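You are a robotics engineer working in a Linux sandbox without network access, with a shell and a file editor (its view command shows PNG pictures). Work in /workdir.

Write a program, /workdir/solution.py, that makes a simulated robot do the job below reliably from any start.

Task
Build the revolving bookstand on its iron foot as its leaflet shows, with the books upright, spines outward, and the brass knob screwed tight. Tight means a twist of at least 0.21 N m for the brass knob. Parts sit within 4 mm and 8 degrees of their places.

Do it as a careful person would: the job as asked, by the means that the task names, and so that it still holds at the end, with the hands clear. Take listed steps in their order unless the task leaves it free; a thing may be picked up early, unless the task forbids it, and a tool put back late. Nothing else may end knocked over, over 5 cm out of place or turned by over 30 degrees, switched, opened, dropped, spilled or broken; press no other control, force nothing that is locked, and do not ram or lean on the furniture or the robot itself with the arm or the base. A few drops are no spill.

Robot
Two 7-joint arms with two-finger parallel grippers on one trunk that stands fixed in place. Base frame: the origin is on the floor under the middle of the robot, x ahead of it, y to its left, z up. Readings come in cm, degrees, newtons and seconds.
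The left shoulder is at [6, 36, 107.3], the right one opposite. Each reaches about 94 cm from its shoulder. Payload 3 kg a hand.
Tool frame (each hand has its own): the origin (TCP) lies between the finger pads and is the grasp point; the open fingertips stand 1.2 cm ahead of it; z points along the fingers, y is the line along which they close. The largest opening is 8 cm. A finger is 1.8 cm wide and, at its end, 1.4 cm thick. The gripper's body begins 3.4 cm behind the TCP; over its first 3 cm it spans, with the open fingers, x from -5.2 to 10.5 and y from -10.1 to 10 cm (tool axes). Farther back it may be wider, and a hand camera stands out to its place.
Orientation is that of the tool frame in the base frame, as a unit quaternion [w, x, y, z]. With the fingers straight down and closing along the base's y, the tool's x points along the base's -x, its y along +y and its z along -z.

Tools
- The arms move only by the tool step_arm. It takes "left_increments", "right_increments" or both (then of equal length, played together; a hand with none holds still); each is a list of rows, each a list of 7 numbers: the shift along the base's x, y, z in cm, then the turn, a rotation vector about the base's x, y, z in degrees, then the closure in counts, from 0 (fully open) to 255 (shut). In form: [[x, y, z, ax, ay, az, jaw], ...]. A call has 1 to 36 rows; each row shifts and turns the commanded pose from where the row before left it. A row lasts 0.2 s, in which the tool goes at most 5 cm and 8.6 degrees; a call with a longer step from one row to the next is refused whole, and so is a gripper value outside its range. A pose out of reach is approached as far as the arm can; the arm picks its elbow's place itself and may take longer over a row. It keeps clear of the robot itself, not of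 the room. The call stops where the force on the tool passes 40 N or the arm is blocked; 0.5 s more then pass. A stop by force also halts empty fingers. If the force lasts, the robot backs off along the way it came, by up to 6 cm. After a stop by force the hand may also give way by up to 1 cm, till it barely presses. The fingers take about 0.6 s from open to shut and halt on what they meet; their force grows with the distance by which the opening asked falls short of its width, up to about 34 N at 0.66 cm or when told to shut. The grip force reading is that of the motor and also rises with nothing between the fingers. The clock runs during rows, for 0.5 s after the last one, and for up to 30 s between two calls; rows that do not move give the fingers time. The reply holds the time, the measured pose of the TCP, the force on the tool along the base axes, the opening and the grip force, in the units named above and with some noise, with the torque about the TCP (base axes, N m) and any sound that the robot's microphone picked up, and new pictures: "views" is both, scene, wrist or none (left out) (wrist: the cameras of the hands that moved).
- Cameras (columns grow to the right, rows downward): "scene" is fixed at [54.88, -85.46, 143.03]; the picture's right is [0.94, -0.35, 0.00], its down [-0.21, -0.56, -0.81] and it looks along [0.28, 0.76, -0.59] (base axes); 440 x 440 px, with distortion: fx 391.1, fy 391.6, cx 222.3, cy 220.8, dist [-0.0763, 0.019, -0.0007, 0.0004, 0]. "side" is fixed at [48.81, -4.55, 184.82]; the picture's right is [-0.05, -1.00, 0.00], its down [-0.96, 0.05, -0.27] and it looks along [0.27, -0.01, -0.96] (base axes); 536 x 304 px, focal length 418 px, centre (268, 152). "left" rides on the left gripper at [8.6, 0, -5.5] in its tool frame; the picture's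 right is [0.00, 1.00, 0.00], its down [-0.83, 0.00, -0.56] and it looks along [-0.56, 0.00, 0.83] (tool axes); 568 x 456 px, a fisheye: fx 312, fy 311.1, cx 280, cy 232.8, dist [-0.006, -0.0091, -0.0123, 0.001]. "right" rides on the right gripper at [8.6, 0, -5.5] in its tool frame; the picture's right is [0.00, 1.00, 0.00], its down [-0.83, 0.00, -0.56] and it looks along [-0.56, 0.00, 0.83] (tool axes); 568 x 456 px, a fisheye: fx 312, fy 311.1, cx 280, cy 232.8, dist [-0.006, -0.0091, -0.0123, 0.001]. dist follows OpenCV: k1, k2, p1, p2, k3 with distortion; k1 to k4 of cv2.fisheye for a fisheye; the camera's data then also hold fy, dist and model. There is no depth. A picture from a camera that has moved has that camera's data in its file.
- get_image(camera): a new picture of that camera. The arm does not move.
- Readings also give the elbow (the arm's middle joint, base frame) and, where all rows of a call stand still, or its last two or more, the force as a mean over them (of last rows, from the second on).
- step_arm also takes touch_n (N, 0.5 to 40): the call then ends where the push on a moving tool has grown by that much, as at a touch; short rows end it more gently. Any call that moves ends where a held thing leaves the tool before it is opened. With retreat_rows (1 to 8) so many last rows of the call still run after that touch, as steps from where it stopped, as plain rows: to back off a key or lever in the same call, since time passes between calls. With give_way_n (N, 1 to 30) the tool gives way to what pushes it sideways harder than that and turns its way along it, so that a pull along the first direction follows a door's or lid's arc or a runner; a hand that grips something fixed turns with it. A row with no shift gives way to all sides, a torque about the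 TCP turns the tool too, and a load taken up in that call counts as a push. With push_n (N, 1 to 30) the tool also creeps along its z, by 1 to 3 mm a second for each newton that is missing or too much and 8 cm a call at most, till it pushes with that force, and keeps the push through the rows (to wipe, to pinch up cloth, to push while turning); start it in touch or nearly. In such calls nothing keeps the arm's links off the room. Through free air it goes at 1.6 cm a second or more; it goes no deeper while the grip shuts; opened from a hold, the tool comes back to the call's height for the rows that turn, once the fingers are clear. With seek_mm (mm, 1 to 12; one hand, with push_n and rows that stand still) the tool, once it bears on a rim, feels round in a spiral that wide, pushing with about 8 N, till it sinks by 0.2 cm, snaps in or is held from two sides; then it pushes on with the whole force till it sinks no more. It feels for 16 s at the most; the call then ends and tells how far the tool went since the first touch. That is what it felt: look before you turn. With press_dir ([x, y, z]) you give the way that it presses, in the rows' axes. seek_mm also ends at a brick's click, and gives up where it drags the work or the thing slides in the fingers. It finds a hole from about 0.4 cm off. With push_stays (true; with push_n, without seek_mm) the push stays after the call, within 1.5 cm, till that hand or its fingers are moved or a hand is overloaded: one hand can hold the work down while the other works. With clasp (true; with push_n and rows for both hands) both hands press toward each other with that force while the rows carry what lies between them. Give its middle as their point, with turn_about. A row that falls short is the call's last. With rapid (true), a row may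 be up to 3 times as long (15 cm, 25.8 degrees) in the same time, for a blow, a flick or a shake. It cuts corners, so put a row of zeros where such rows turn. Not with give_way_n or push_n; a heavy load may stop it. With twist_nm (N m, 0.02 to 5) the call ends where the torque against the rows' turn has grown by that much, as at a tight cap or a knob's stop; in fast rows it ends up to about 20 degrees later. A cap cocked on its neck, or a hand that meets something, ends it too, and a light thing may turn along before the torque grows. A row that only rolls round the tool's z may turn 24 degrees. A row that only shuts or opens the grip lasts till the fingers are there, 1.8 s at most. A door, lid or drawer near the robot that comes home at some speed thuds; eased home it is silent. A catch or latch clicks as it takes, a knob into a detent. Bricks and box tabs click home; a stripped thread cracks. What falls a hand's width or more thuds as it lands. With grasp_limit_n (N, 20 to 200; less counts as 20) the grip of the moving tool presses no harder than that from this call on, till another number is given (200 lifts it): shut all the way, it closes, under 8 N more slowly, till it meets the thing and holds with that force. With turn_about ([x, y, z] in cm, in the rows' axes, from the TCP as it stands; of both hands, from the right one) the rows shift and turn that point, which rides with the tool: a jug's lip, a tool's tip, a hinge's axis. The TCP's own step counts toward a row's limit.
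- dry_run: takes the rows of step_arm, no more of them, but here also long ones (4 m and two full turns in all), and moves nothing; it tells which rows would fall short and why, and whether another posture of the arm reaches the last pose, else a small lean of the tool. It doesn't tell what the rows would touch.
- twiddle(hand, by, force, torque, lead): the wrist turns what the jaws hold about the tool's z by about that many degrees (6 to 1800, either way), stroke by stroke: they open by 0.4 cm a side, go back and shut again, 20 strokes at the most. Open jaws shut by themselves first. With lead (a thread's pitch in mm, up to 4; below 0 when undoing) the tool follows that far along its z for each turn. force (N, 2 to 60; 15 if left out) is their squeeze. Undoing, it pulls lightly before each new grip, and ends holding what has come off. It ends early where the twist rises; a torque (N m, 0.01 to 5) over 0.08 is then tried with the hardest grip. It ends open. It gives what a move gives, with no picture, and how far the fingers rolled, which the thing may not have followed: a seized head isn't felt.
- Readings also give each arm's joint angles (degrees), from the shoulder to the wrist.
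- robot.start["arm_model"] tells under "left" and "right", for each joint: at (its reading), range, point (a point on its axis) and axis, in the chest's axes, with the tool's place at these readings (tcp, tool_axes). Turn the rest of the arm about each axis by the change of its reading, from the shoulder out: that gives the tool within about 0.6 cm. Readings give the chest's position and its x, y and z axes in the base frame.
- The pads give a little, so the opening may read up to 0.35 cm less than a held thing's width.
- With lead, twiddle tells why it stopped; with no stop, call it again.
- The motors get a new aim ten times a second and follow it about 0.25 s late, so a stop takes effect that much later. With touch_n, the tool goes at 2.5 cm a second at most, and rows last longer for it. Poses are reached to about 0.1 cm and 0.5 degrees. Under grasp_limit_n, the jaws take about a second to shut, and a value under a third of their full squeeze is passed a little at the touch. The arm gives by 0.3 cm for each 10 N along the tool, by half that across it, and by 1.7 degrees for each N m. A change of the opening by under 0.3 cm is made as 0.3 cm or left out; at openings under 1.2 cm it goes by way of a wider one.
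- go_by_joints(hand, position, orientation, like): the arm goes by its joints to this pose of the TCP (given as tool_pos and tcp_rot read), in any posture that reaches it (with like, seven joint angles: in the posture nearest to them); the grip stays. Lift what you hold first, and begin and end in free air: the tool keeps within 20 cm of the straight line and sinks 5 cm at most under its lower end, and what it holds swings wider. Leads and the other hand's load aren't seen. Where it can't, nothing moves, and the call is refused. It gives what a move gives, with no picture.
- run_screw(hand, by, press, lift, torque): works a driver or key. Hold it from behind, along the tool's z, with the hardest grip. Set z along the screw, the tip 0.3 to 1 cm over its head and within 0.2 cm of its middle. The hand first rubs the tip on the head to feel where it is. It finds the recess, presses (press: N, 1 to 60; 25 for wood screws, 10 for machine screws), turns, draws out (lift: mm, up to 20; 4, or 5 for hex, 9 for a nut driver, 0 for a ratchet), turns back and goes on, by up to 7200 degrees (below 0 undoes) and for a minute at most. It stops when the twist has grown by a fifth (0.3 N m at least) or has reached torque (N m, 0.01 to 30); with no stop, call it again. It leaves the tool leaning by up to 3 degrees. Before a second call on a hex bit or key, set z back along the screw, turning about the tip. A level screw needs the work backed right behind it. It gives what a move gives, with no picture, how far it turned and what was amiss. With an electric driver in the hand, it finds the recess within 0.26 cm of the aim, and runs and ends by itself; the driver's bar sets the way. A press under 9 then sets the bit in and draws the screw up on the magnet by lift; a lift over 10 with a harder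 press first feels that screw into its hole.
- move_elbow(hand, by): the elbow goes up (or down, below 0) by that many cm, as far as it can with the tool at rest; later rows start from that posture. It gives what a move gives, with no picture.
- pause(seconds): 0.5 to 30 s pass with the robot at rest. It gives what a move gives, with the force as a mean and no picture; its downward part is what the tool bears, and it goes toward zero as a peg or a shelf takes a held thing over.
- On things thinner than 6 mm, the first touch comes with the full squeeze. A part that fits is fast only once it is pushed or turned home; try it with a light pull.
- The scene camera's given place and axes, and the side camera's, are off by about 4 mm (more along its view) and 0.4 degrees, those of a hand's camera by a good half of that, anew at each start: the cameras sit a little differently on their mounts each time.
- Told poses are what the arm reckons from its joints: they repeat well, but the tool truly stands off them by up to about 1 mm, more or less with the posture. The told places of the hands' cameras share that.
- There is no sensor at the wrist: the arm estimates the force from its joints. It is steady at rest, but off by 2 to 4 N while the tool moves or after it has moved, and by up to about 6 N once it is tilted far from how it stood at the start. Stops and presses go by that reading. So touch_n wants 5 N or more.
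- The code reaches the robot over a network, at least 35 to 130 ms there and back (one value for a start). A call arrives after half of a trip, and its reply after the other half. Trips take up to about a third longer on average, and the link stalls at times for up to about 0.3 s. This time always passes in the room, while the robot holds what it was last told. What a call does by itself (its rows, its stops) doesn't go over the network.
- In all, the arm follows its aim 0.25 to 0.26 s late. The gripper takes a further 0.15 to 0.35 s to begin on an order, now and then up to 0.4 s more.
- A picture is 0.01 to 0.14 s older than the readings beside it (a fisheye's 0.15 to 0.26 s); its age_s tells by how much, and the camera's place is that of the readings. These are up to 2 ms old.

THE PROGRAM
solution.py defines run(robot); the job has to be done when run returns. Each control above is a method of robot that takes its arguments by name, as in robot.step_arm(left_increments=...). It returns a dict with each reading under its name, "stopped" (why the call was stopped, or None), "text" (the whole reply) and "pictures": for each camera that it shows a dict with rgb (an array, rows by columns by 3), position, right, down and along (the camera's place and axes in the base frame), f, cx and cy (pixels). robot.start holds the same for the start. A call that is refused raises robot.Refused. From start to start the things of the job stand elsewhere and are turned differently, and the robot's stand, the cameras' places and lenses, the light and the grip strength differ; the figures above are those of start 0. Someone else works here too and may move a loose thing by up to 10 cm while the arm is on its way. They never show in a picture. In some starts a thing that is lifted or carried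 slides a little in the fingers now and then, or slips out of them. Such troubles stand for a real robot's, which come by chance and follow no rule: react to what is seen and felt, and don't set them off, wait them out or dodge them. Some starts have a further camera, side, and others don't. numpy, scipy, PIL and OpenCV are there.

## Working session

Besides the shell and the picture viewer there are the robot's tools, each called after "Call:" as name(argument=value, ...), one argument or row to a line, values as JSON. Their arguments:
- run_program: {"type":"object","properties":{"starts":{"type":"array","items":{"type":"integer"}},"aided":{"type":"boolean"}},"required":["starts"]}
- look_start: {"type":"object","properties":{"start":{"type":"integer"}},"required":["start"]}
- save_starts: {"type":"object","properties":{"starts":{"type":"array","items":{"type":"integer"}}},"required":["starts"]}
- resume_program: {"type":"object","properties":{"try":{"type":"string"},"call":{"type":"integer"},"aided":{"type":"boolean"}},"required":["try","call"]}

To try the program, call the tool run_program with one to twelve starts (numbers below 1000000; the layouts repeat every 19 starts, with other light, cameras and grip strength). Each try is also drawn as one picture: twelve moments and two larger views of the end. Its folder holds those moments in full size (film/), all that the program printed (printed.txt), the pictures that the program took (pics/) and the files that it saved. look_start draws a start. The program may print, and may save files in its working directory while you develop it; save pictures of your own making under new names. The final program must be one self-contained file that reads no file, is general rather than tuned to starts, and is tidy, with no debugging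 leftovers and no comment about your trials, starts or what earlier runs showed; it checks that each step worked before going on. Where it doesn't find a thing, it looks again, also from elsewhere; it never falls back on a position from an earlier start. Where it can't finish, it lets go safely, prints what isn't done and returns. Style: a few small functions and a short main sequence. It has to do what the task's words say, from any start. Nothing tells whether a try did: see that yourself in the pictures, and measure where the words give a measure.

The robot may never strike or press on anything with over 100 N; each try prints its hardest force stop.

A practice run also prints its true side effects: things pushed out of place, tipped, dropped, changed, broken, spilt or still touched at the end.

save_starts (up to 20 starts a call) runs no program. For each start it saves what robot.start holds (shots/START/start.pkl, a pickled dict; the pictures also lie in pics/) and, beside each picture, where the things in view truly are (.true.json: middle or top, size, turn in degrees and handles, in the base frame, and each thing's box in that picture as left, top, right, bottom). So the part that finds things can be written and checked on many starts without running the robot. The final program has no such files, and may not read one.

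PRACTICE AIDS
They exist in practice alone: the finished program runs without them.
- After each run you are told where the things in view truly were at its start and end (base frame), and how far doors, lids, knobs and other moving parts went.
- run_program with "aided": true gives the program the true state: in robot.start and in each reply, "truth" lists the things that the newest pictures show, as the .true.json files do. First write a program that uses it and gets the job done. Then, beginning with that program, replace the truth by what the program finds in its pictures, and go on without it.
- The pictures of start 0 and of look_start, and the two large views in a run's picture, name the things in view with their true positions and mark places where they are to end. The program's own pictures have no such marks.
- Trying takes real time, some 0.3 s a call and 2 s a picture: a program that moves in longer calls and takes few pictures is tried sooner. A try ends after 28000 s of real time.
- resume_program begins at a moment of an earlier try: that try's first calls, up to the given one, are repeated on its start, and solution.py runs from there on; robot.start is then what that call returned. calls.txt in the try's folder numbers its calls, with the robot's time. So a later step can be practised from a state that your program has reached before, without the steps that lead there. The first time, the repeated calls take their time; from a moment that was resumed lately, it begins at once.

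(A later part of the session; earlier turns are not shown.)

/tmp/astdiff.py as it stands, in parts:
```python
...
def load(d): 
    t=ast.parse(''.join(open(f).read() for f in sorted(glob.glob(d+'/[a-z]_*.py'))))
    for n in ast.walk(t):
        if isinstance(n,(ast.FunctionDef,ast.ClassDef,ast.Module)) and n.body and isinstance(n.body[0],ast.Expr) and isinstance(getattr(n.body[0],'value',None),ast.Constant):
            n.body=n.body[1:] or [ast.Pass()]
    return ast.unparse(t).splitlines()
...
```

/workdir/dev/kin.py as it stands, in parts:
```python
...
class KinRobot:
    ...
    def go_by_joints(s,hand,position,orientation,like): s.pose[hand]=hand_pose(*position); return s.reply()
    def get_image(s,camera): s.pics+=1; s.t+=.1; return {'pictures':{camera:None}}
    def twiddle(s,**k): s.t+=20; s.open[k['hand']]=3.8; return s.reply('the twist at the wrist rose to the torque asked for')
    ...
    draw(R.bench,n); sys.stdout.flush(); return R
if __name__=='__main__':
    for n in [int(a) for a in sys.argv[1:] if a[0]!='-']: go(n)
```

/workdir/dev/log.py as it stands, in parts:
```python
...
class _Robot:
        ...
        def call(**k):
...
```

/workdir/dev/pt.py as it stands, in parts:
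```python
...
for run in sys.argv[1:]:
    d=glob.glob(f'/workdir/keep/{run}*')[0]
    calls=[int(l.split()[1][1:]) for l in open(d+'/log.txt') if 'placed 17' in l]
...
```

View /workdir/runs/069_start126/film.png

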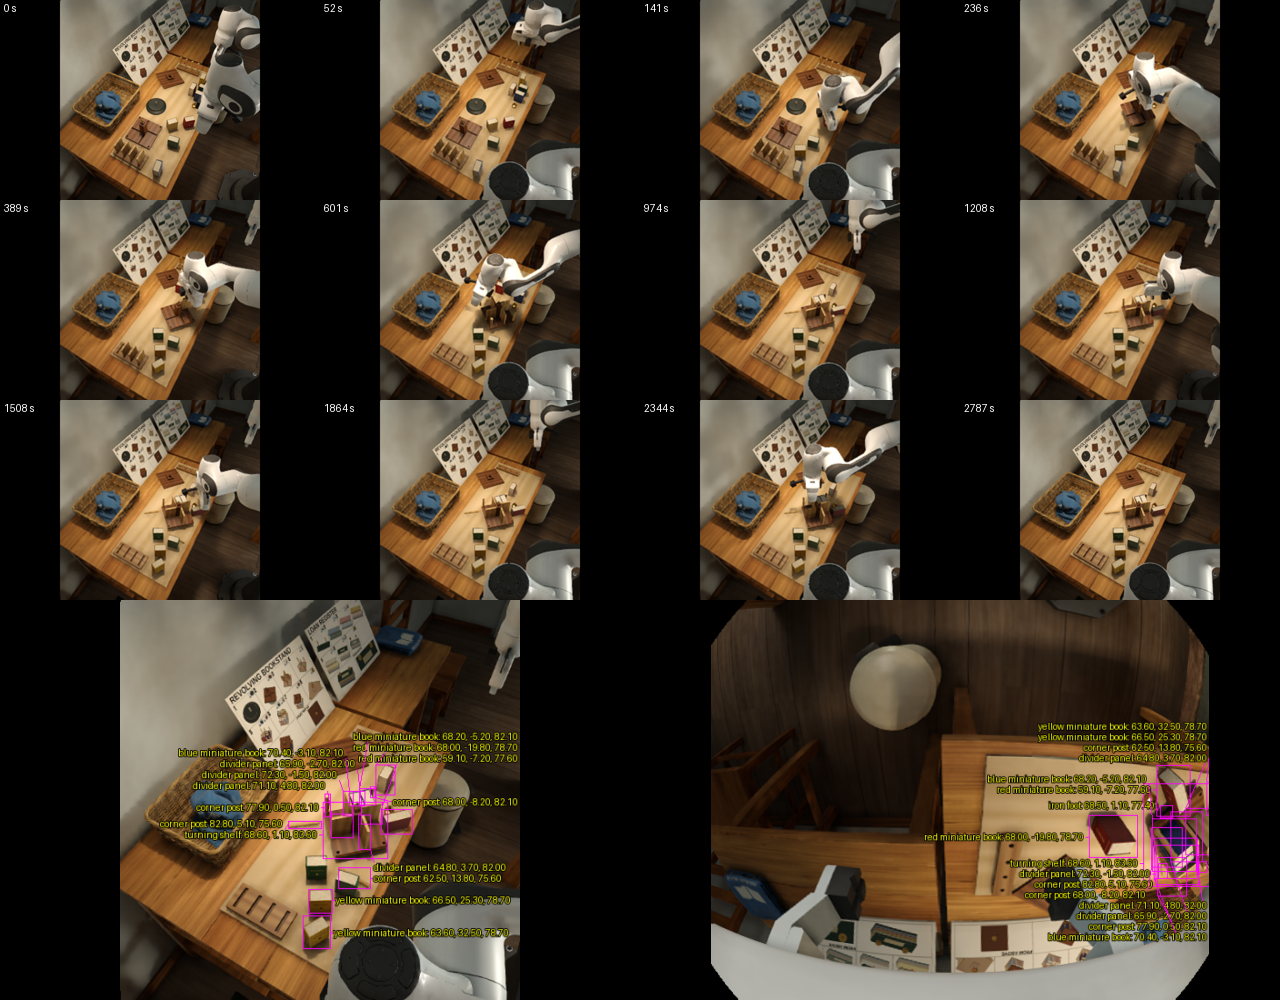

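```bash
cd /workdir; cat dev/pv.py; awk '$2>600 && $2<1000' keep/069_start126/calls.txt | awk '{printf "%s:%d%s ",$1,$2,substr($4,1,1)}' | fold -w 220; echo; ls keep/069_start126/pics | grep png | sort -n | awk -F_ '$1>380 && $1<580{printf "%s%s ",$1,substr($2,1,1)}' | fold -w 220; echo; cat keep/069_start126/pics/$(ls keep/069_start126/pics | grep json | sort -n | sed -n 150p)
```

```text
"""pv.py run call... : crops of the program's pictures by log call number"""
import pickle,cv2,numpy as np,glob,sys
d=glob.glob(f'/workdir/keep/{sys.argv[1]}*')[0]; S=pickle.load(open(d+'/state.pkl','rb'))
files=[f for f in sorted(glob.glob(d+'/pics/*.png'),key=lambda f:int(f.split('/')[-1].split('_')[0])) if '/000_' not in f]
calls=[p['call'] for p in S['pics']]; ims=[]
for c in map(int,sys.argv[2:]):
    i=int(np.argmin(np.abs(np.array(calls)-c))); im=cv2.imread(files[i])[60:400,110:450].copy(); cv2.putText(im,str(calls[i]),(5,20),0,.6,(0,0,255),2); ims.append(im)
    print([(k,p) for k,s,J,p in S['joints'] if c<k<c+3])
ims+=[0*ims[0]]*(-len(ims)%3)
cv2.imwrite('/workdir/v/a.png',np.vstack([np.hstack(ims[i:i+3]) for i in range(0,len(ims),3)]))
312:601s 313:602s 314:602g 315:604s 316:604g 317:605s 318:606s 319:607s 320:608s 321:610s 322:610g 323:612s 324:613s 325:613g 326:615s 327:619s 328:620s 329:620g 330:623s 331:624s 332:624g 333:626s 334:626g 335:632s 336:
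633s 337:633g 338:635s 339:635g 340:636s 341:637s 342:638s 343:639s 344:641s 345:641g 346:643s 347:643g 348:644s 349:645s 350:647s 351:647g 352:649s 353:650s 354:650g 355:652s 356:659s 357:660s 358:660g 359:663s 360:664s
 361:665g 362:666s 363:666g 364:675s 365:676s 366:678s 367:678g 368:679s 369:680s 370:681s 371:688s 372:690s 373:691s 374:693s 375:693g 376:695s 377:697s 378:699s 379:702s 380:704s 381:706s 382:707g 383:708s 384:714s 385
:715s 386:715g 387:718s 388:719s 389:719g 390:721s 391:721g 392:729s 393:731s 394:731g 395:732s 396:733s 397:734s 398:735s 399:741s 400:743s 401:744s 402:746s 403:746g 404:747s 405:750s 406:752s 407:755s 408:757s 409:759
s 410:759g 411:761s 412:764s 413:765s 414:766g 415:768s 416:770s 417:770g 418:772s 419:772g 420:779s 421:780s 422:780g 423:782s 424:788s 425:790s 426:791s 427:793s 428:793g 429:795s 430:796s 431:797s 432:803s 433:805g 43
4:808s 435:808g 436:810s 437:810g 438:814s 439:814g 440:817s 441:817g 442:820s 443:821g 444:824s 445:824g 446:828s 447:830g 448:832s 449:832g 450:834s 451:834g 452:838s 453:838g 454:841s 455:841g 456:844s 457:844g 458:84
7s 459:847g 460:851s 461:853g 462:891s 463:892s 464:893s 465:893g 466:897s 467:897g 468:901s 469:902s 470:903g 471:907s 472:907g 473:914s 474:916g 475:921s 476:922s 477:922g 478:926s 479:926g 480:930s 481:931s 482:931g 4
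83:935s 484:935g 485:973s 486:975s 487:976g 488:984s 489:986s 490:986g 491:990s 492:990g 493:994s 494:994g 495:998s 496:998g 
386r 388r 392r 395r 399r 402r 404r 409r 417r 425r 429r 432r 434r 437r 447r 454r 458r 461r 463r 466r 473r 480l 482l 484l 486l 488l 491l 495r 497r 499r 501r 503r 505r 512l 514l 517l 519l 524r 526r 529r 531r 538l 540l 542l 
544l 548r 550r 552r 557r 565l 568l 570l 573l 575l 579l 
{"position": [69.81, 9.29, 91.14], "right": [-0.4993, -0.8664, 0.0007], "down": [-0.7161, 0.4131, 0.5627], "along": [-0.4878, 0.2805, -0.8267], "f": 312.0, "cx": 280.0, "cy": 232.8, "fy": 311.1, "dist": [-0.006, -0.0091, -0.0123, 0.001], "model": "fisheye", "age_s": 0.234}
```

```bash
cd /workdir/dev; cat > pv2.py <<'E'
"""pv2.py run call... : the program's pictures by call number (clean build)"""
import cv2,numpy as np,glob,sys,json
def picmap(run):
    d=glob.glob(f'/workdir/keep/{run}*')[0]
    files=[f for f in sorted(glob.glob(d+'/pics/*.png'),key=lambda f:int(f.split('/')[-1].split('_')[0])) if '/000_' not in f]
    calls=[int(l.split()[0]) for l in open(d+'/calls.txt') if 'get_image' in l]
    assert len(files)==len(calls),(len(files),len(calls))
    return dict(zip(calls,files))
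if __name__=='__main__':
    M=picmap(sys.argv[1]); ims=[]
    for c in map(int,sys.argv[2:]):
        c=min(M,key=lambda k:abs(k-c)); im=(255*(cv2.imread(M[c])[20:420,60:510]/255.)**.7).astype(np.uint8); cv2.putText(im,str(c),(5,20),0,.6,(0,0,255),2); ims.append(im)
        print(c,json.load(open(M[c][:-3]+'json'))['position'])
    ims+=[0*ims[0]]*(-len(ims)%3)
    cv2.imwrite('/workdir/v/a.png',np.vstack([np.hstack(ims[i:i+3]) for i in range(0,len(ims),3)]))
E
python3 pv2.py 069_start126 410 414 417 419 422 428 433 435 437
```

```text
410 [80.51, -16.75, 90.8]
414 [86.21, -17.12, 90.93]
417 [86.24, -17.39, 87.38]
419 [86.26, -17.42, 89.43]
422 [52.05, -14.48, 91.97]
428 [55.7, -10.8, 94.82]
435 [55.0, 24.11, 107.43]
435 [55.0, 24.11, 107.43]
437 [59.99, 6.13, 107.37]
```

View /workdir/v/a.png

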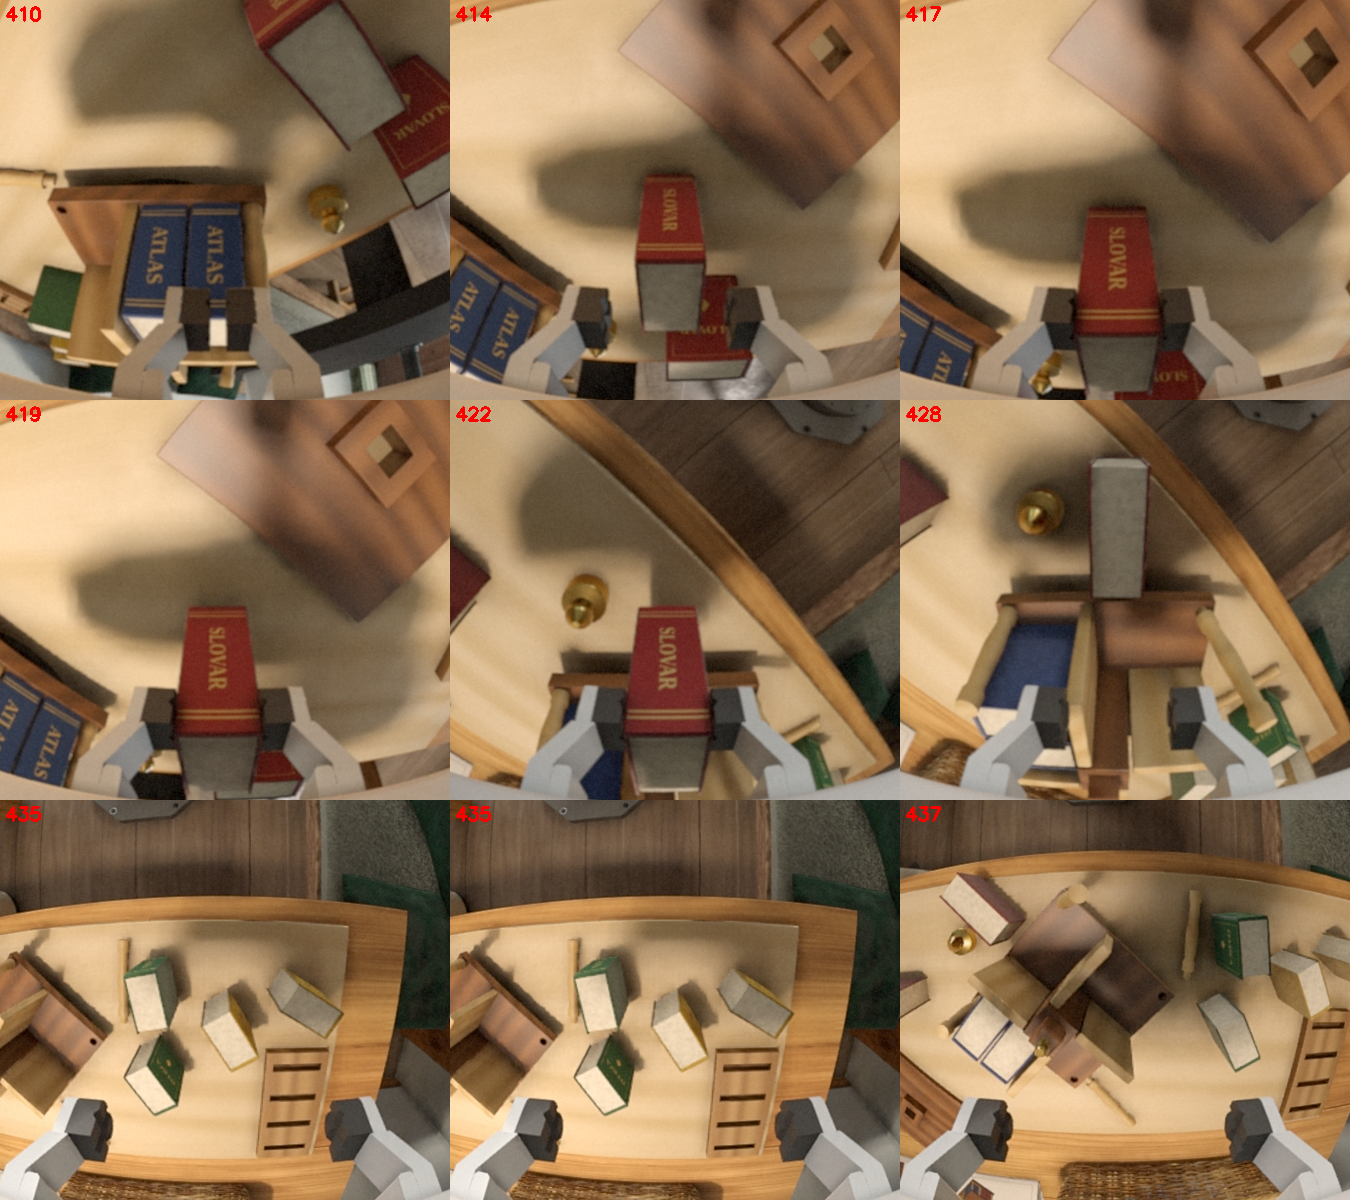

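```bash
cd /workdir/dev; python3 pv2.py 069_start126 351 354 367 375 382 386 394 403 410
```

```text
351 [68.76, -16.7, 91.97]
354 [68.72, -16.72, 95.52]
367 [83.57, -15.06, 91.86]
375 [79.79, -11.33, 94.68]
382 [82.89, -14.37, 90.82]
386 [51.13, -16.2, 90.84]
394 [81.75, -17.38, 91.6]
403 [78.1, -13.95, 94.44]
410 [80.51, -16.75, 90.8]
```

View /workdir/v/a.png

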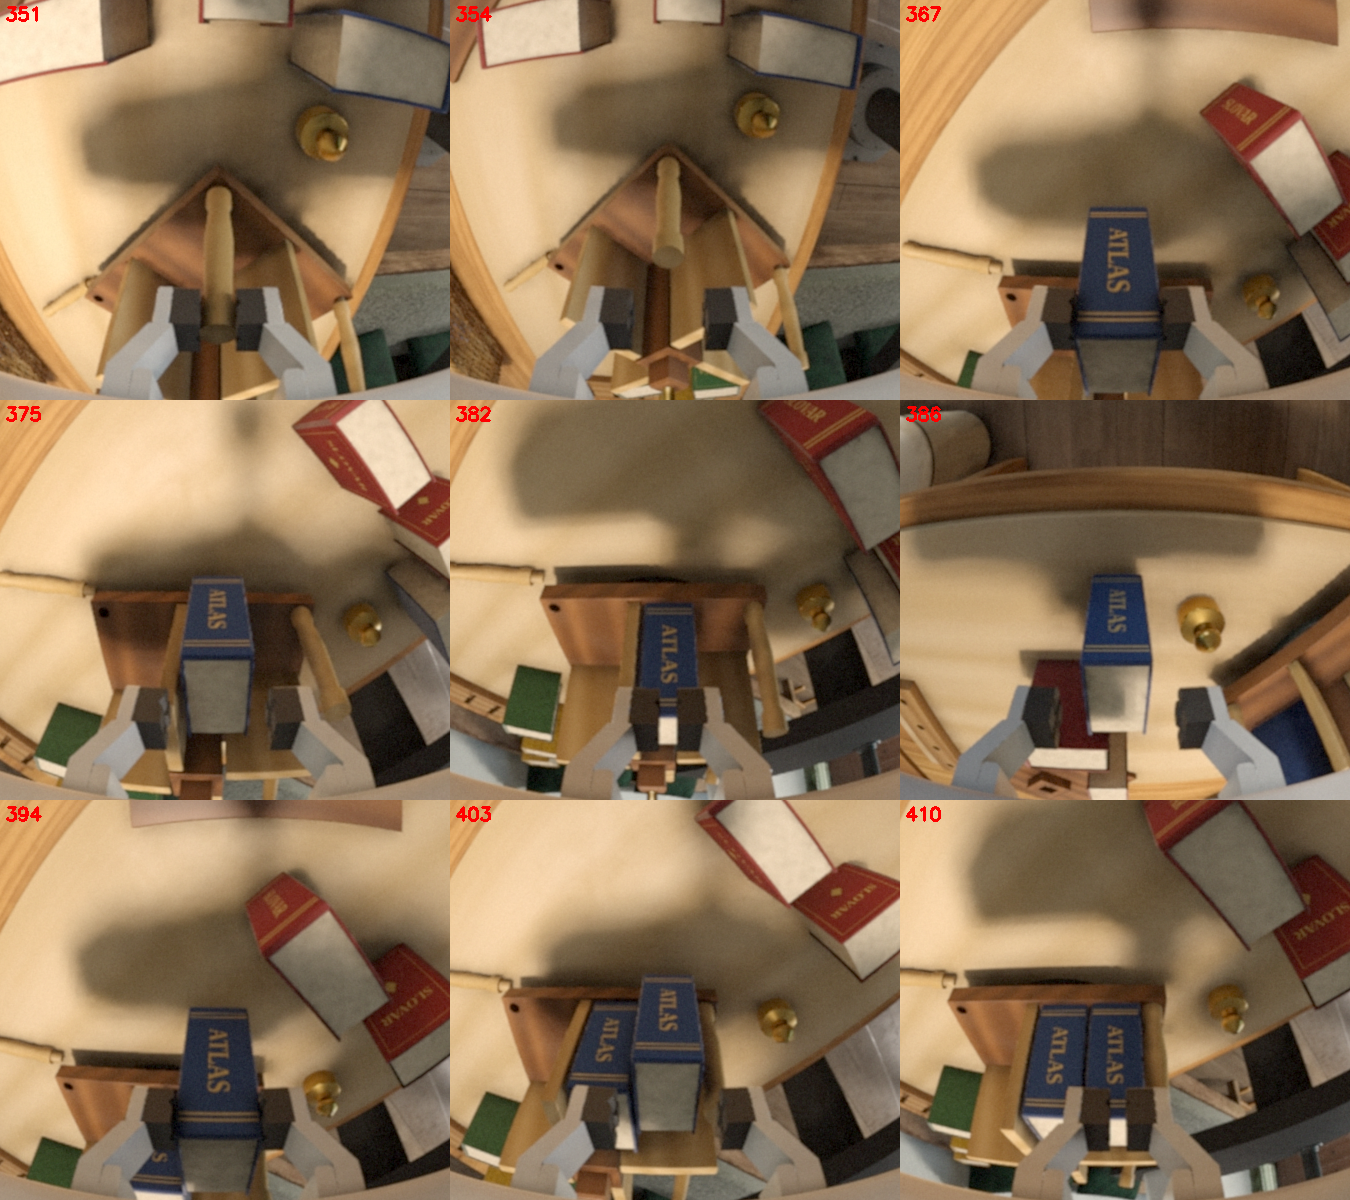

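```bash
cd /workdir/dev; awk '$2>500 && $2<625' ../keep/069_start126/calls.txt | awk '{printf "%s:%.1f%s ",$1,$2,substr($4,1,1)}' | fold -w 220; echo; python3 pv2.py 069_start126 270 276 296 301 314 316 322 325 341
```

```text
255:504.5s 256:507.1g 257:513.3s 258:514.3s 259:514.4g 260:517.3s 261:518.7s 262:518.8g 263:520.4s 264:520.5g 265:529.0s 266:530.2s 267:532.2s 268:532.3g 269:533.9s 270:534.0g 271:535.3s 272:536.3s 273:537.3s 274:539.1s 
275:539.2g 276:540.6s 277:542.0s 278:542.1g 279:543.7s 280:548.8s 281:549.8s 282:549.9g 283:552.7s 284:554.1s 285:554.2g 286:555.9s 287:556.0g 288:563.4s 289:564.7s 290:564.8g 291:566.4s 292:566.5g 293:567.8s 294:568.8s 
295:569.7s 296:570.8s 297:572.5s 298:572.6g 299:574.1s 300:575.5s 301:575.6g 302:577.0s 303:583.2s 304:584.2s 305:584.3g 306:587.2s 307:588.6s 308:588.7g 309:590.3s 310:590.4g 311:598.8s 312:601.4s 313:602.8s 314:602.9g 
315:604.5s 316:604.6g 317:605.9s 318:606.9s 319:607.9s 320:608.9s 321:610.7s 322:610.8g 323:612.3s 324:613.7s 325:613.8g 326:615.1s 327:619.1s 328:620.1s 329:620.2g 330:623.1s 331:624.5s 332:624.5g 
270 [65.21, 18.26, 93.34]
275 [65.06, 18.28, 92.05]
298 [50.72, -0.18, 92.1]
301 [50.77, -0.17, 95.58]
314 [85.9, 2.3, 95.48]
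316 [84.72, 2.17, 95.04]
322 [84.79, 2.13, 93.87]
325 [83.89, 2.11, 97.27]
339 [69.69, -16.78, 93.16]
```

View /workdir/v/a.png

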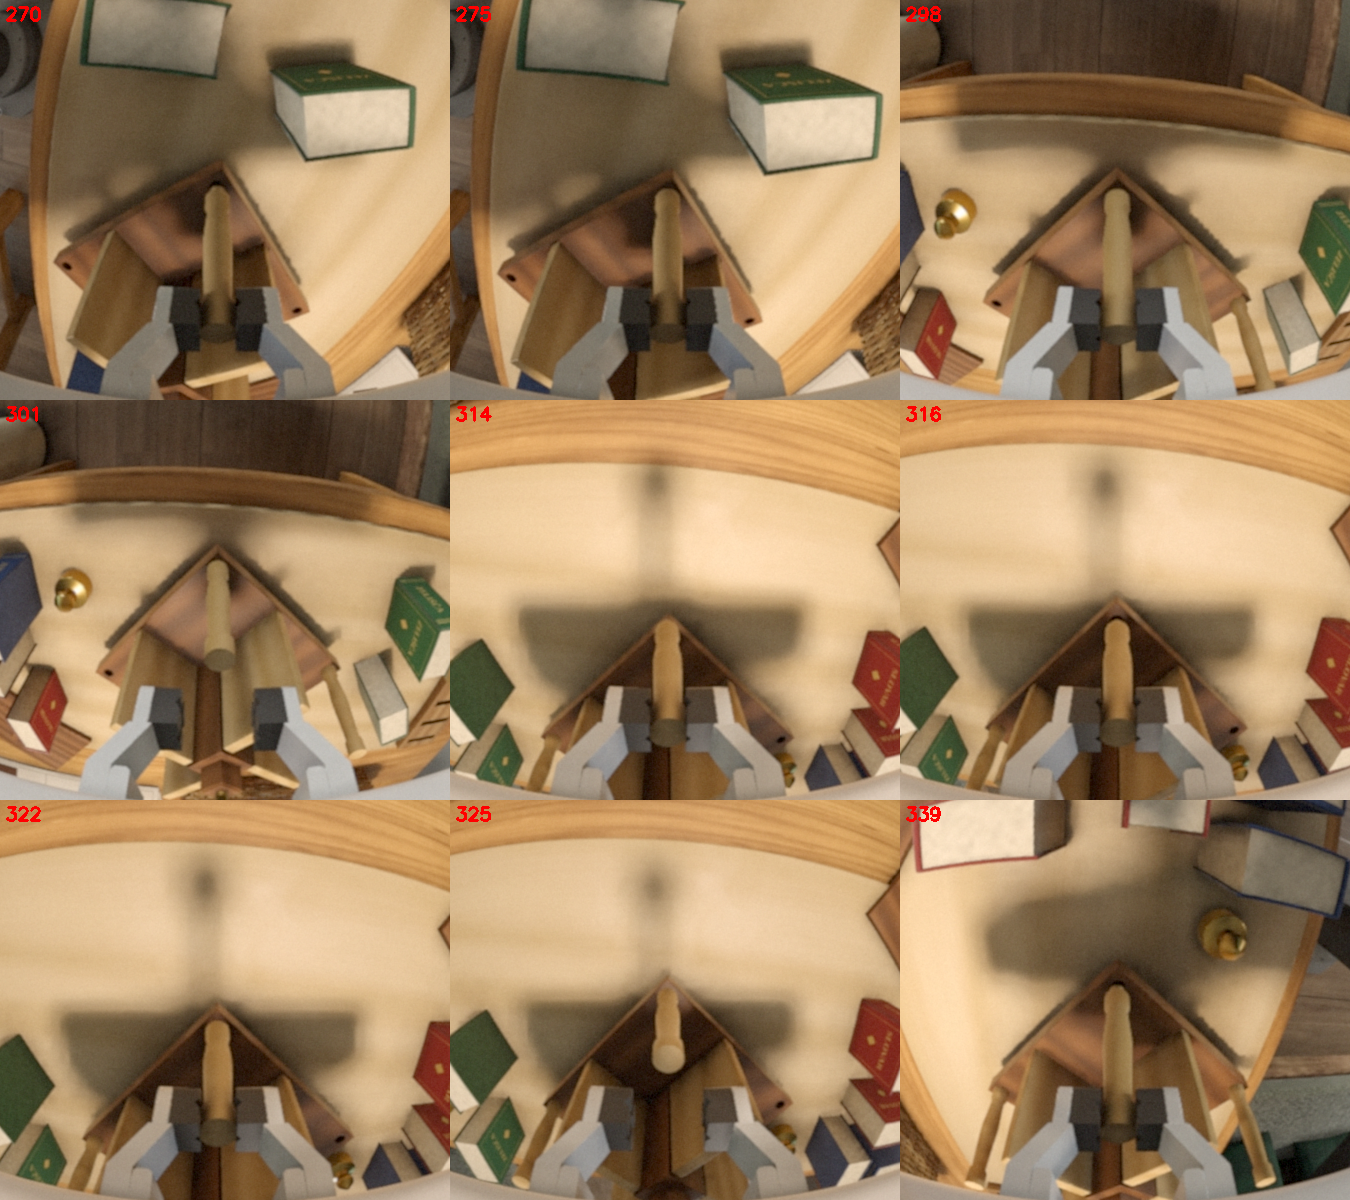

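```bash
cd /workdir/dev; awk '$1>=335 && $1<=355' ../keep/069_start126/calls.txt | awk '{printf "%s:%.1f%s ",$1,$2,substr($4,1,1)}' | fold -w 220; echo; python3 pv2.py 069_start126 337 339 345 347 351 354; cat res.py; cat ../src/d_arm.py
```

```text
335:632.0s 336:633.3s 337:633.4g 338:635.1s 339:635.2g 340:636.5s 341:637.5s 342:638.5s 343:639.5s 344:641.1s 345:641.2g 346:643.4s 347:643.5g 348:644.9s 349:645.9s 350:647.7s 351:647.8g 352:649.0s 353:650.5s 354:650.5g 
355:652.4s 
337 [69.8, -18.11, 93.6]
339 [69.69, -16.78, 93.16]
345 [69.77, -16.69, 92.63]
347 [69.66, -16.71, 93.26]
351 [68.76, -16.7, 91.97]
354 [68.72, -16.72, 95.52]
"""python3 res.py RUN call [addon.py] -> builds solution.py that restores the bench state of that moment"""
import sys,base64,subprocess
from rep import *
R=Run(sys.argv[1]); x=R.snap(int(sys.argv[2])); print('state of',x['tag'],x['call'])
st=dict(parts=[(k,p.tolist(),c,float(s),m.tolist()) for k,p,c,s,m in x['parts']],arms={s:dict(mount=d['mount'].tolist(),hold=None if d['hold'] is None else d['hold'].tolist(),load=d['load']) for s,d in x['arms'].items()})
model=json.loads(json.dumps(FakeRobot.start['arm_model'],default=lambda o:o.tolist()))
open('/tmp/_res.py','w').write('''
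_ARM_MODEL = %r
_STATE = %r
_init0 = Bench.__init__
def _restore(B, robot):
    _init0(B, robot); B.surveyed = True
    for k, p, c, s, m in _STATE["parts"]:
        q = Part(k, np.array(p)); q.colour, q.support, q.misfits = c, s, np.array(m); B.parts.append(q)
        if c: q.shape = BOUND_BOOK
    for a in B.arms:
        d = _STATE["arms"][a.side]; a.mount = np.array(d["mount"]); a.jaw = int(np.clip(round(255 * (1 - a.opening / 8)), 0, 255))
        if d["load"] is not None:
            a.load, a.hold, a.jaw = B.parts[d["load"]], np.array(d["hold"]), 255; a.source = a.load.pose; a.load.pose = a.pose @ a.hold; _S["hold0"] = a.hold
    if "_fix" in globals(): _fix(B)
Bench.__init__ = _restore
'''%(model,st))
subprocess.run(['/workdir/dev/build.sh','solution.py','dev/log.py','/tmp/_res.py',*['dev/'+a for a in sys.argv[3:]]])


# ---------------------------------------------------------------- arms

class Arm:
    """One arm: where it can go, and moves that keep track of its commanded pose."""

    UPPER, FORE, FORE_BEND, WRIST_OFFSET, WRIST_TO_TCP = 32.66, 39.28, 12.1, 8.8, 21.04

    def __init__(self, robot, side):
        self.robot, self.side = robot, side
        self.sign = 1 if side == "left" else -1
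        model = robot.start["arm_model"][side]
        self.shoulder = np.add(robot.start["chest position"], model["point"][0])
        self.roll_range = model["range"][6]
        self.jaw, self.mount, self.heard = 0, np.eye(4), False
        self.load = self.hold = self.source = None
        self.read(robot.start)
        self.aim = self.pose

    def read(self, reply):
        w, x, y, z = reply[self.side + "_tcp_rot"]
        self.pose = shift(*reply[self.side + "_tool_pos"])
        self.pose[:3, :3] = Rotation.from_quat([x, y, z, w]).as_matrix()
        self.opening = reply[self.side + "_opening"]
        self.wound_up = abs(reply[self.side + "_joint angles"][2]) > 45
        self.stopped = reply["stopped"] or ("out of reach" if "hand out of reach" in reply["text"] else None)
        self.heard |= "heard: thud" in reply["text"]
        if self.load:
            self.load.pose = self.pose @ self.hold

    def links(self, poses):
        """With the elbow up: the wrist as seen from the shoulder, and the ways that the links next to it run."""
        fingers = poses[..., :3, 2]
        flange = poses[..., :3, 3] - self.WRIST_TO_TCP * fingers - self.shoulder
        forearm = unit(flange * [1, 1, 0]) - 0.6 * UP
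        for _ in range(4):
            outward = unit(forearm - dot(forearm, fingers)[..., None] * fingers)
            wrist = flange - self.WRIST_OFFSET * outward
            span = length(wrist)
            cosine = (span ** 2 + self.FORE ** 2 - self.UPPER ** 2) / (2 * span * self.FORE)
            slope = np.arcsin(wrist[..., 2] / span) - np.arccos(np.clip(cosine, -1, 1)) - np.radians(self.FORE_BEND)
            forearm = unit(wrist * [1, 1, 0]) * np.cos(slope)[..., None] + UP * np.sin(slope)[..., None]
        return wrist, forearm, outward

    def wrist_points(self, poses):
        """Points under the bulk of the wrist, which hangs low when the hand leans."""
        wrist, forearm, outward = self.links(poses)
        axle = np.cross(outward, poses[..., :3, 2])
        points = [wrist + side * axle - back * forearm for side in (-8, 0, 8) for back in (0, 8)]
        return self.shoulder - 6 * UP + np.stack(points, -2)

    def posture(self, poses):
        """The wrist's distance from the shoulder, its bend and its roll."""
        wrist, forearm, outward = self.links(poses)
        bend = np.degrees(np.arccos(np.clip(dot(forearm, poses[..., :3, 2]), -1, 1)))
        roll = np.degrees(np.arctan2(-dot(outward, poses[..., :3, 1]), -dot(outward, poses[..., :3, 0])))
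        middle = np.mean(self.roll_range)
        return length(wrist), bend, middle + wrap(self.sign * roll - middle)

    def keeps_elbow_in(self, poses):
        """Whether the forearm needn't turn over, and the elbow, in line with the fingers, misses the wall shelf."""
        (wrist, forearm, _), fingers = self.links(poses), poses[..., :3, 2]
        way, span = unit(wrist), length(wrist)
        cosine = np.minimum((span ** 2 + self.UPPER ** 2 - self.FORE ** 2) / (2 * span * self.UPPER), 1)
        swung = unit(dot(fingers, way)[..., None] * way - fingers)
        elbow_y = self.shoulder[1] + self.UPPER * (cosine * way[..., 1] + np.sqrt(1 - cosine ** 2) * swung[..., 1])
        return (dot(way, forearm - fingers) > -0.03) & (elbow_y < WALL_SHELF - 12)

    def reaches(self, poses, reserve=0.7):
        span, bend, roll = self.posture(poses)
        (low, high), spare = self.roll_range, 8 + 2 * np.maximum(32 - bend, 0)
        return ((span < self.UPPER + self.FORE - reserve) & (bend > 14) & self.keeps_elbow_in(poses)
                & (roll > low + spare) & (roll < high - spare))

    def strain(self, poses):
        """What speaks against poses on the other arm's side, with the wrist out among the furniture,
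        or with the fingers nearly as flat as the forearm."""
        wrist, forearm, _ = self.links(poses)
        outside = np.abs(self.shoulder[1] + wrist[..., 1] - np.mean(TABLE_SIDES)) - np.ptp(TABLE_SIDES) / 2 + 4
        flat = 0.27 - dot(unit(forearm * forearm[..., 2:] - UP), poses[..., :3, 2])
        return np.maximum([-self.sign * poses[..., 1, 3] / 15, 1.2 * outside, 20 * flat], 0).sum(0)

    def drawn_in(self, poses):
        """The poses, those that are too far away shifted towards the shoulder."""
        poses = poses.copy()
        for _ in range(2):
            wrist = self.links(poses)[0]
            excess = np.maximum(length(wrist) + 0.35 - self.UPPER - self.FORE, 0)
            poses[:, :2, 3] -= unit(wrist[:, :2]) * excess[:, None]
        return poses

    def coordinates(self, pose):
        """Position, lean and yaw of a hand pose, the yaw unwound as the wrist has to take it."""
        upright, (x, y, _) = pose @ FINGERS_DOWN, pose[:3, 3] - self.shoulder
        rolls = np.array([self.posture(pose)[2], np.mean(self.roll_range)])
        rolled, middle = np.degrees(np.arctan2(y, x)) + self.sign * rolls
        rough = rolled if abs(wrap(yaw_of(upright) - rolled)) < 90 else middle
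        lean = unit(np.cross(UP, upright[:3, 2]))[:2] * tilt_of(upright)
        return np.r_[pose[:3, 3], lean, rough + wrap(yaw_of(upright) - rough)]

    def between(self, start, end, stride=2.5, pace=7.5):
        """Poses from start to end, a row apart."""
        first, last = self.coordinates(start), self.coordinates(end)
        if length((last - first)[:2]) < 8 and abs(wrap(last[5] - first[5])) < 35:
            last[5] = first[5] + wrap(last[5] - first[5])
        count = int(np.ceil(max(length((last - first)[:3]) / stride, length((last - first)[3:]) / pace, 1)))
        steps = np.linspace(first, last, count + 1)[1:]
        leans = Rotation.from_rotvec(steps[:, 3:] * [1, 1, 0], degrees=True)
        poses = np.tile(np.eye(4), (count, 1, 1))
        poses[:, :3, :3] = (leans * Rotation.from_rotvec(steps[:, 3:] * UP, degrees=True)).as_matrix()
        poses[:, :3, 3] = steps[:, :3]
        return poses @ FINGERS_DOWN

    def rows(self, legs, stride, pace):
        rows, last = [], self.aim
        for leg in legs:
            poses = np.reshape(leg, (-1, 4, 4))
            for waypoint in [*poses, poses[-1]]:
                for pose in self.between(last, waypoint, stride, pace):
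                    rows.append([*map(float, step_between(last, pose)), self.jaw])
                    last = pose
        return rows, last

    def move(self, *legs, stride=3.5, pace=7.5, **options):
        """Go along the legs, each one pose or several, with a short halt after each; stride and pace
        are a row's longest shift and turn. Tells whether the hand got to the end."""
        rows, end = self.rows(legs or [self.aim], stride, pace)
        for first in range(0, len(rows), 36):
            self.read(self.robot.step_arm(**{self.side + "_increments": rows[first:first + 36]}, **options))
            if self.stopped:
                break
        off = length(step_between(self.pose, end).reshape(2, 3))
        self.aim = self.pose if self.stopped or (off > (0.12, 0.7)).any() else end
        if self.load and self.opening < 0.3:
            lost, self.load = self.load, None
            raise Slip(lost)
        return not self.stopped and (off < (0.7, 3)).all()

    def go(self, *legs, **options):
        if not self.move(*legs, **options):
            raise Blocked(f"the {self.side} hand didn't get through ({self.stopped})")

    def fold(self, pose):
        """Go to a pose near the shoulder by the joints, which brings the elbow back over the shoulder."""
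        x, y, z, w = Rotation.from_matrix(pose[:3, :3]).as_quat().tolist()
        try:
            self.read(self.robot.go_by_joints(hand=self.side, position=pose[:3, 3].tolist(),
                                              orientation=[w, x, y, z], like=[-16, -18, 0, 140, 0, 58, -16]))
            self.aim = self.pose
        except self.robot.Refused:
            self.go(pose)

    def grip(self, opening):
        self.jaw = int(np.clip(round(255 * (1 - opening / 8)), 0, 255))
        self.move()

    def view(self):
        return View(self.robot.get_image(camera=self.side)["pictures"][self.side], self)
```

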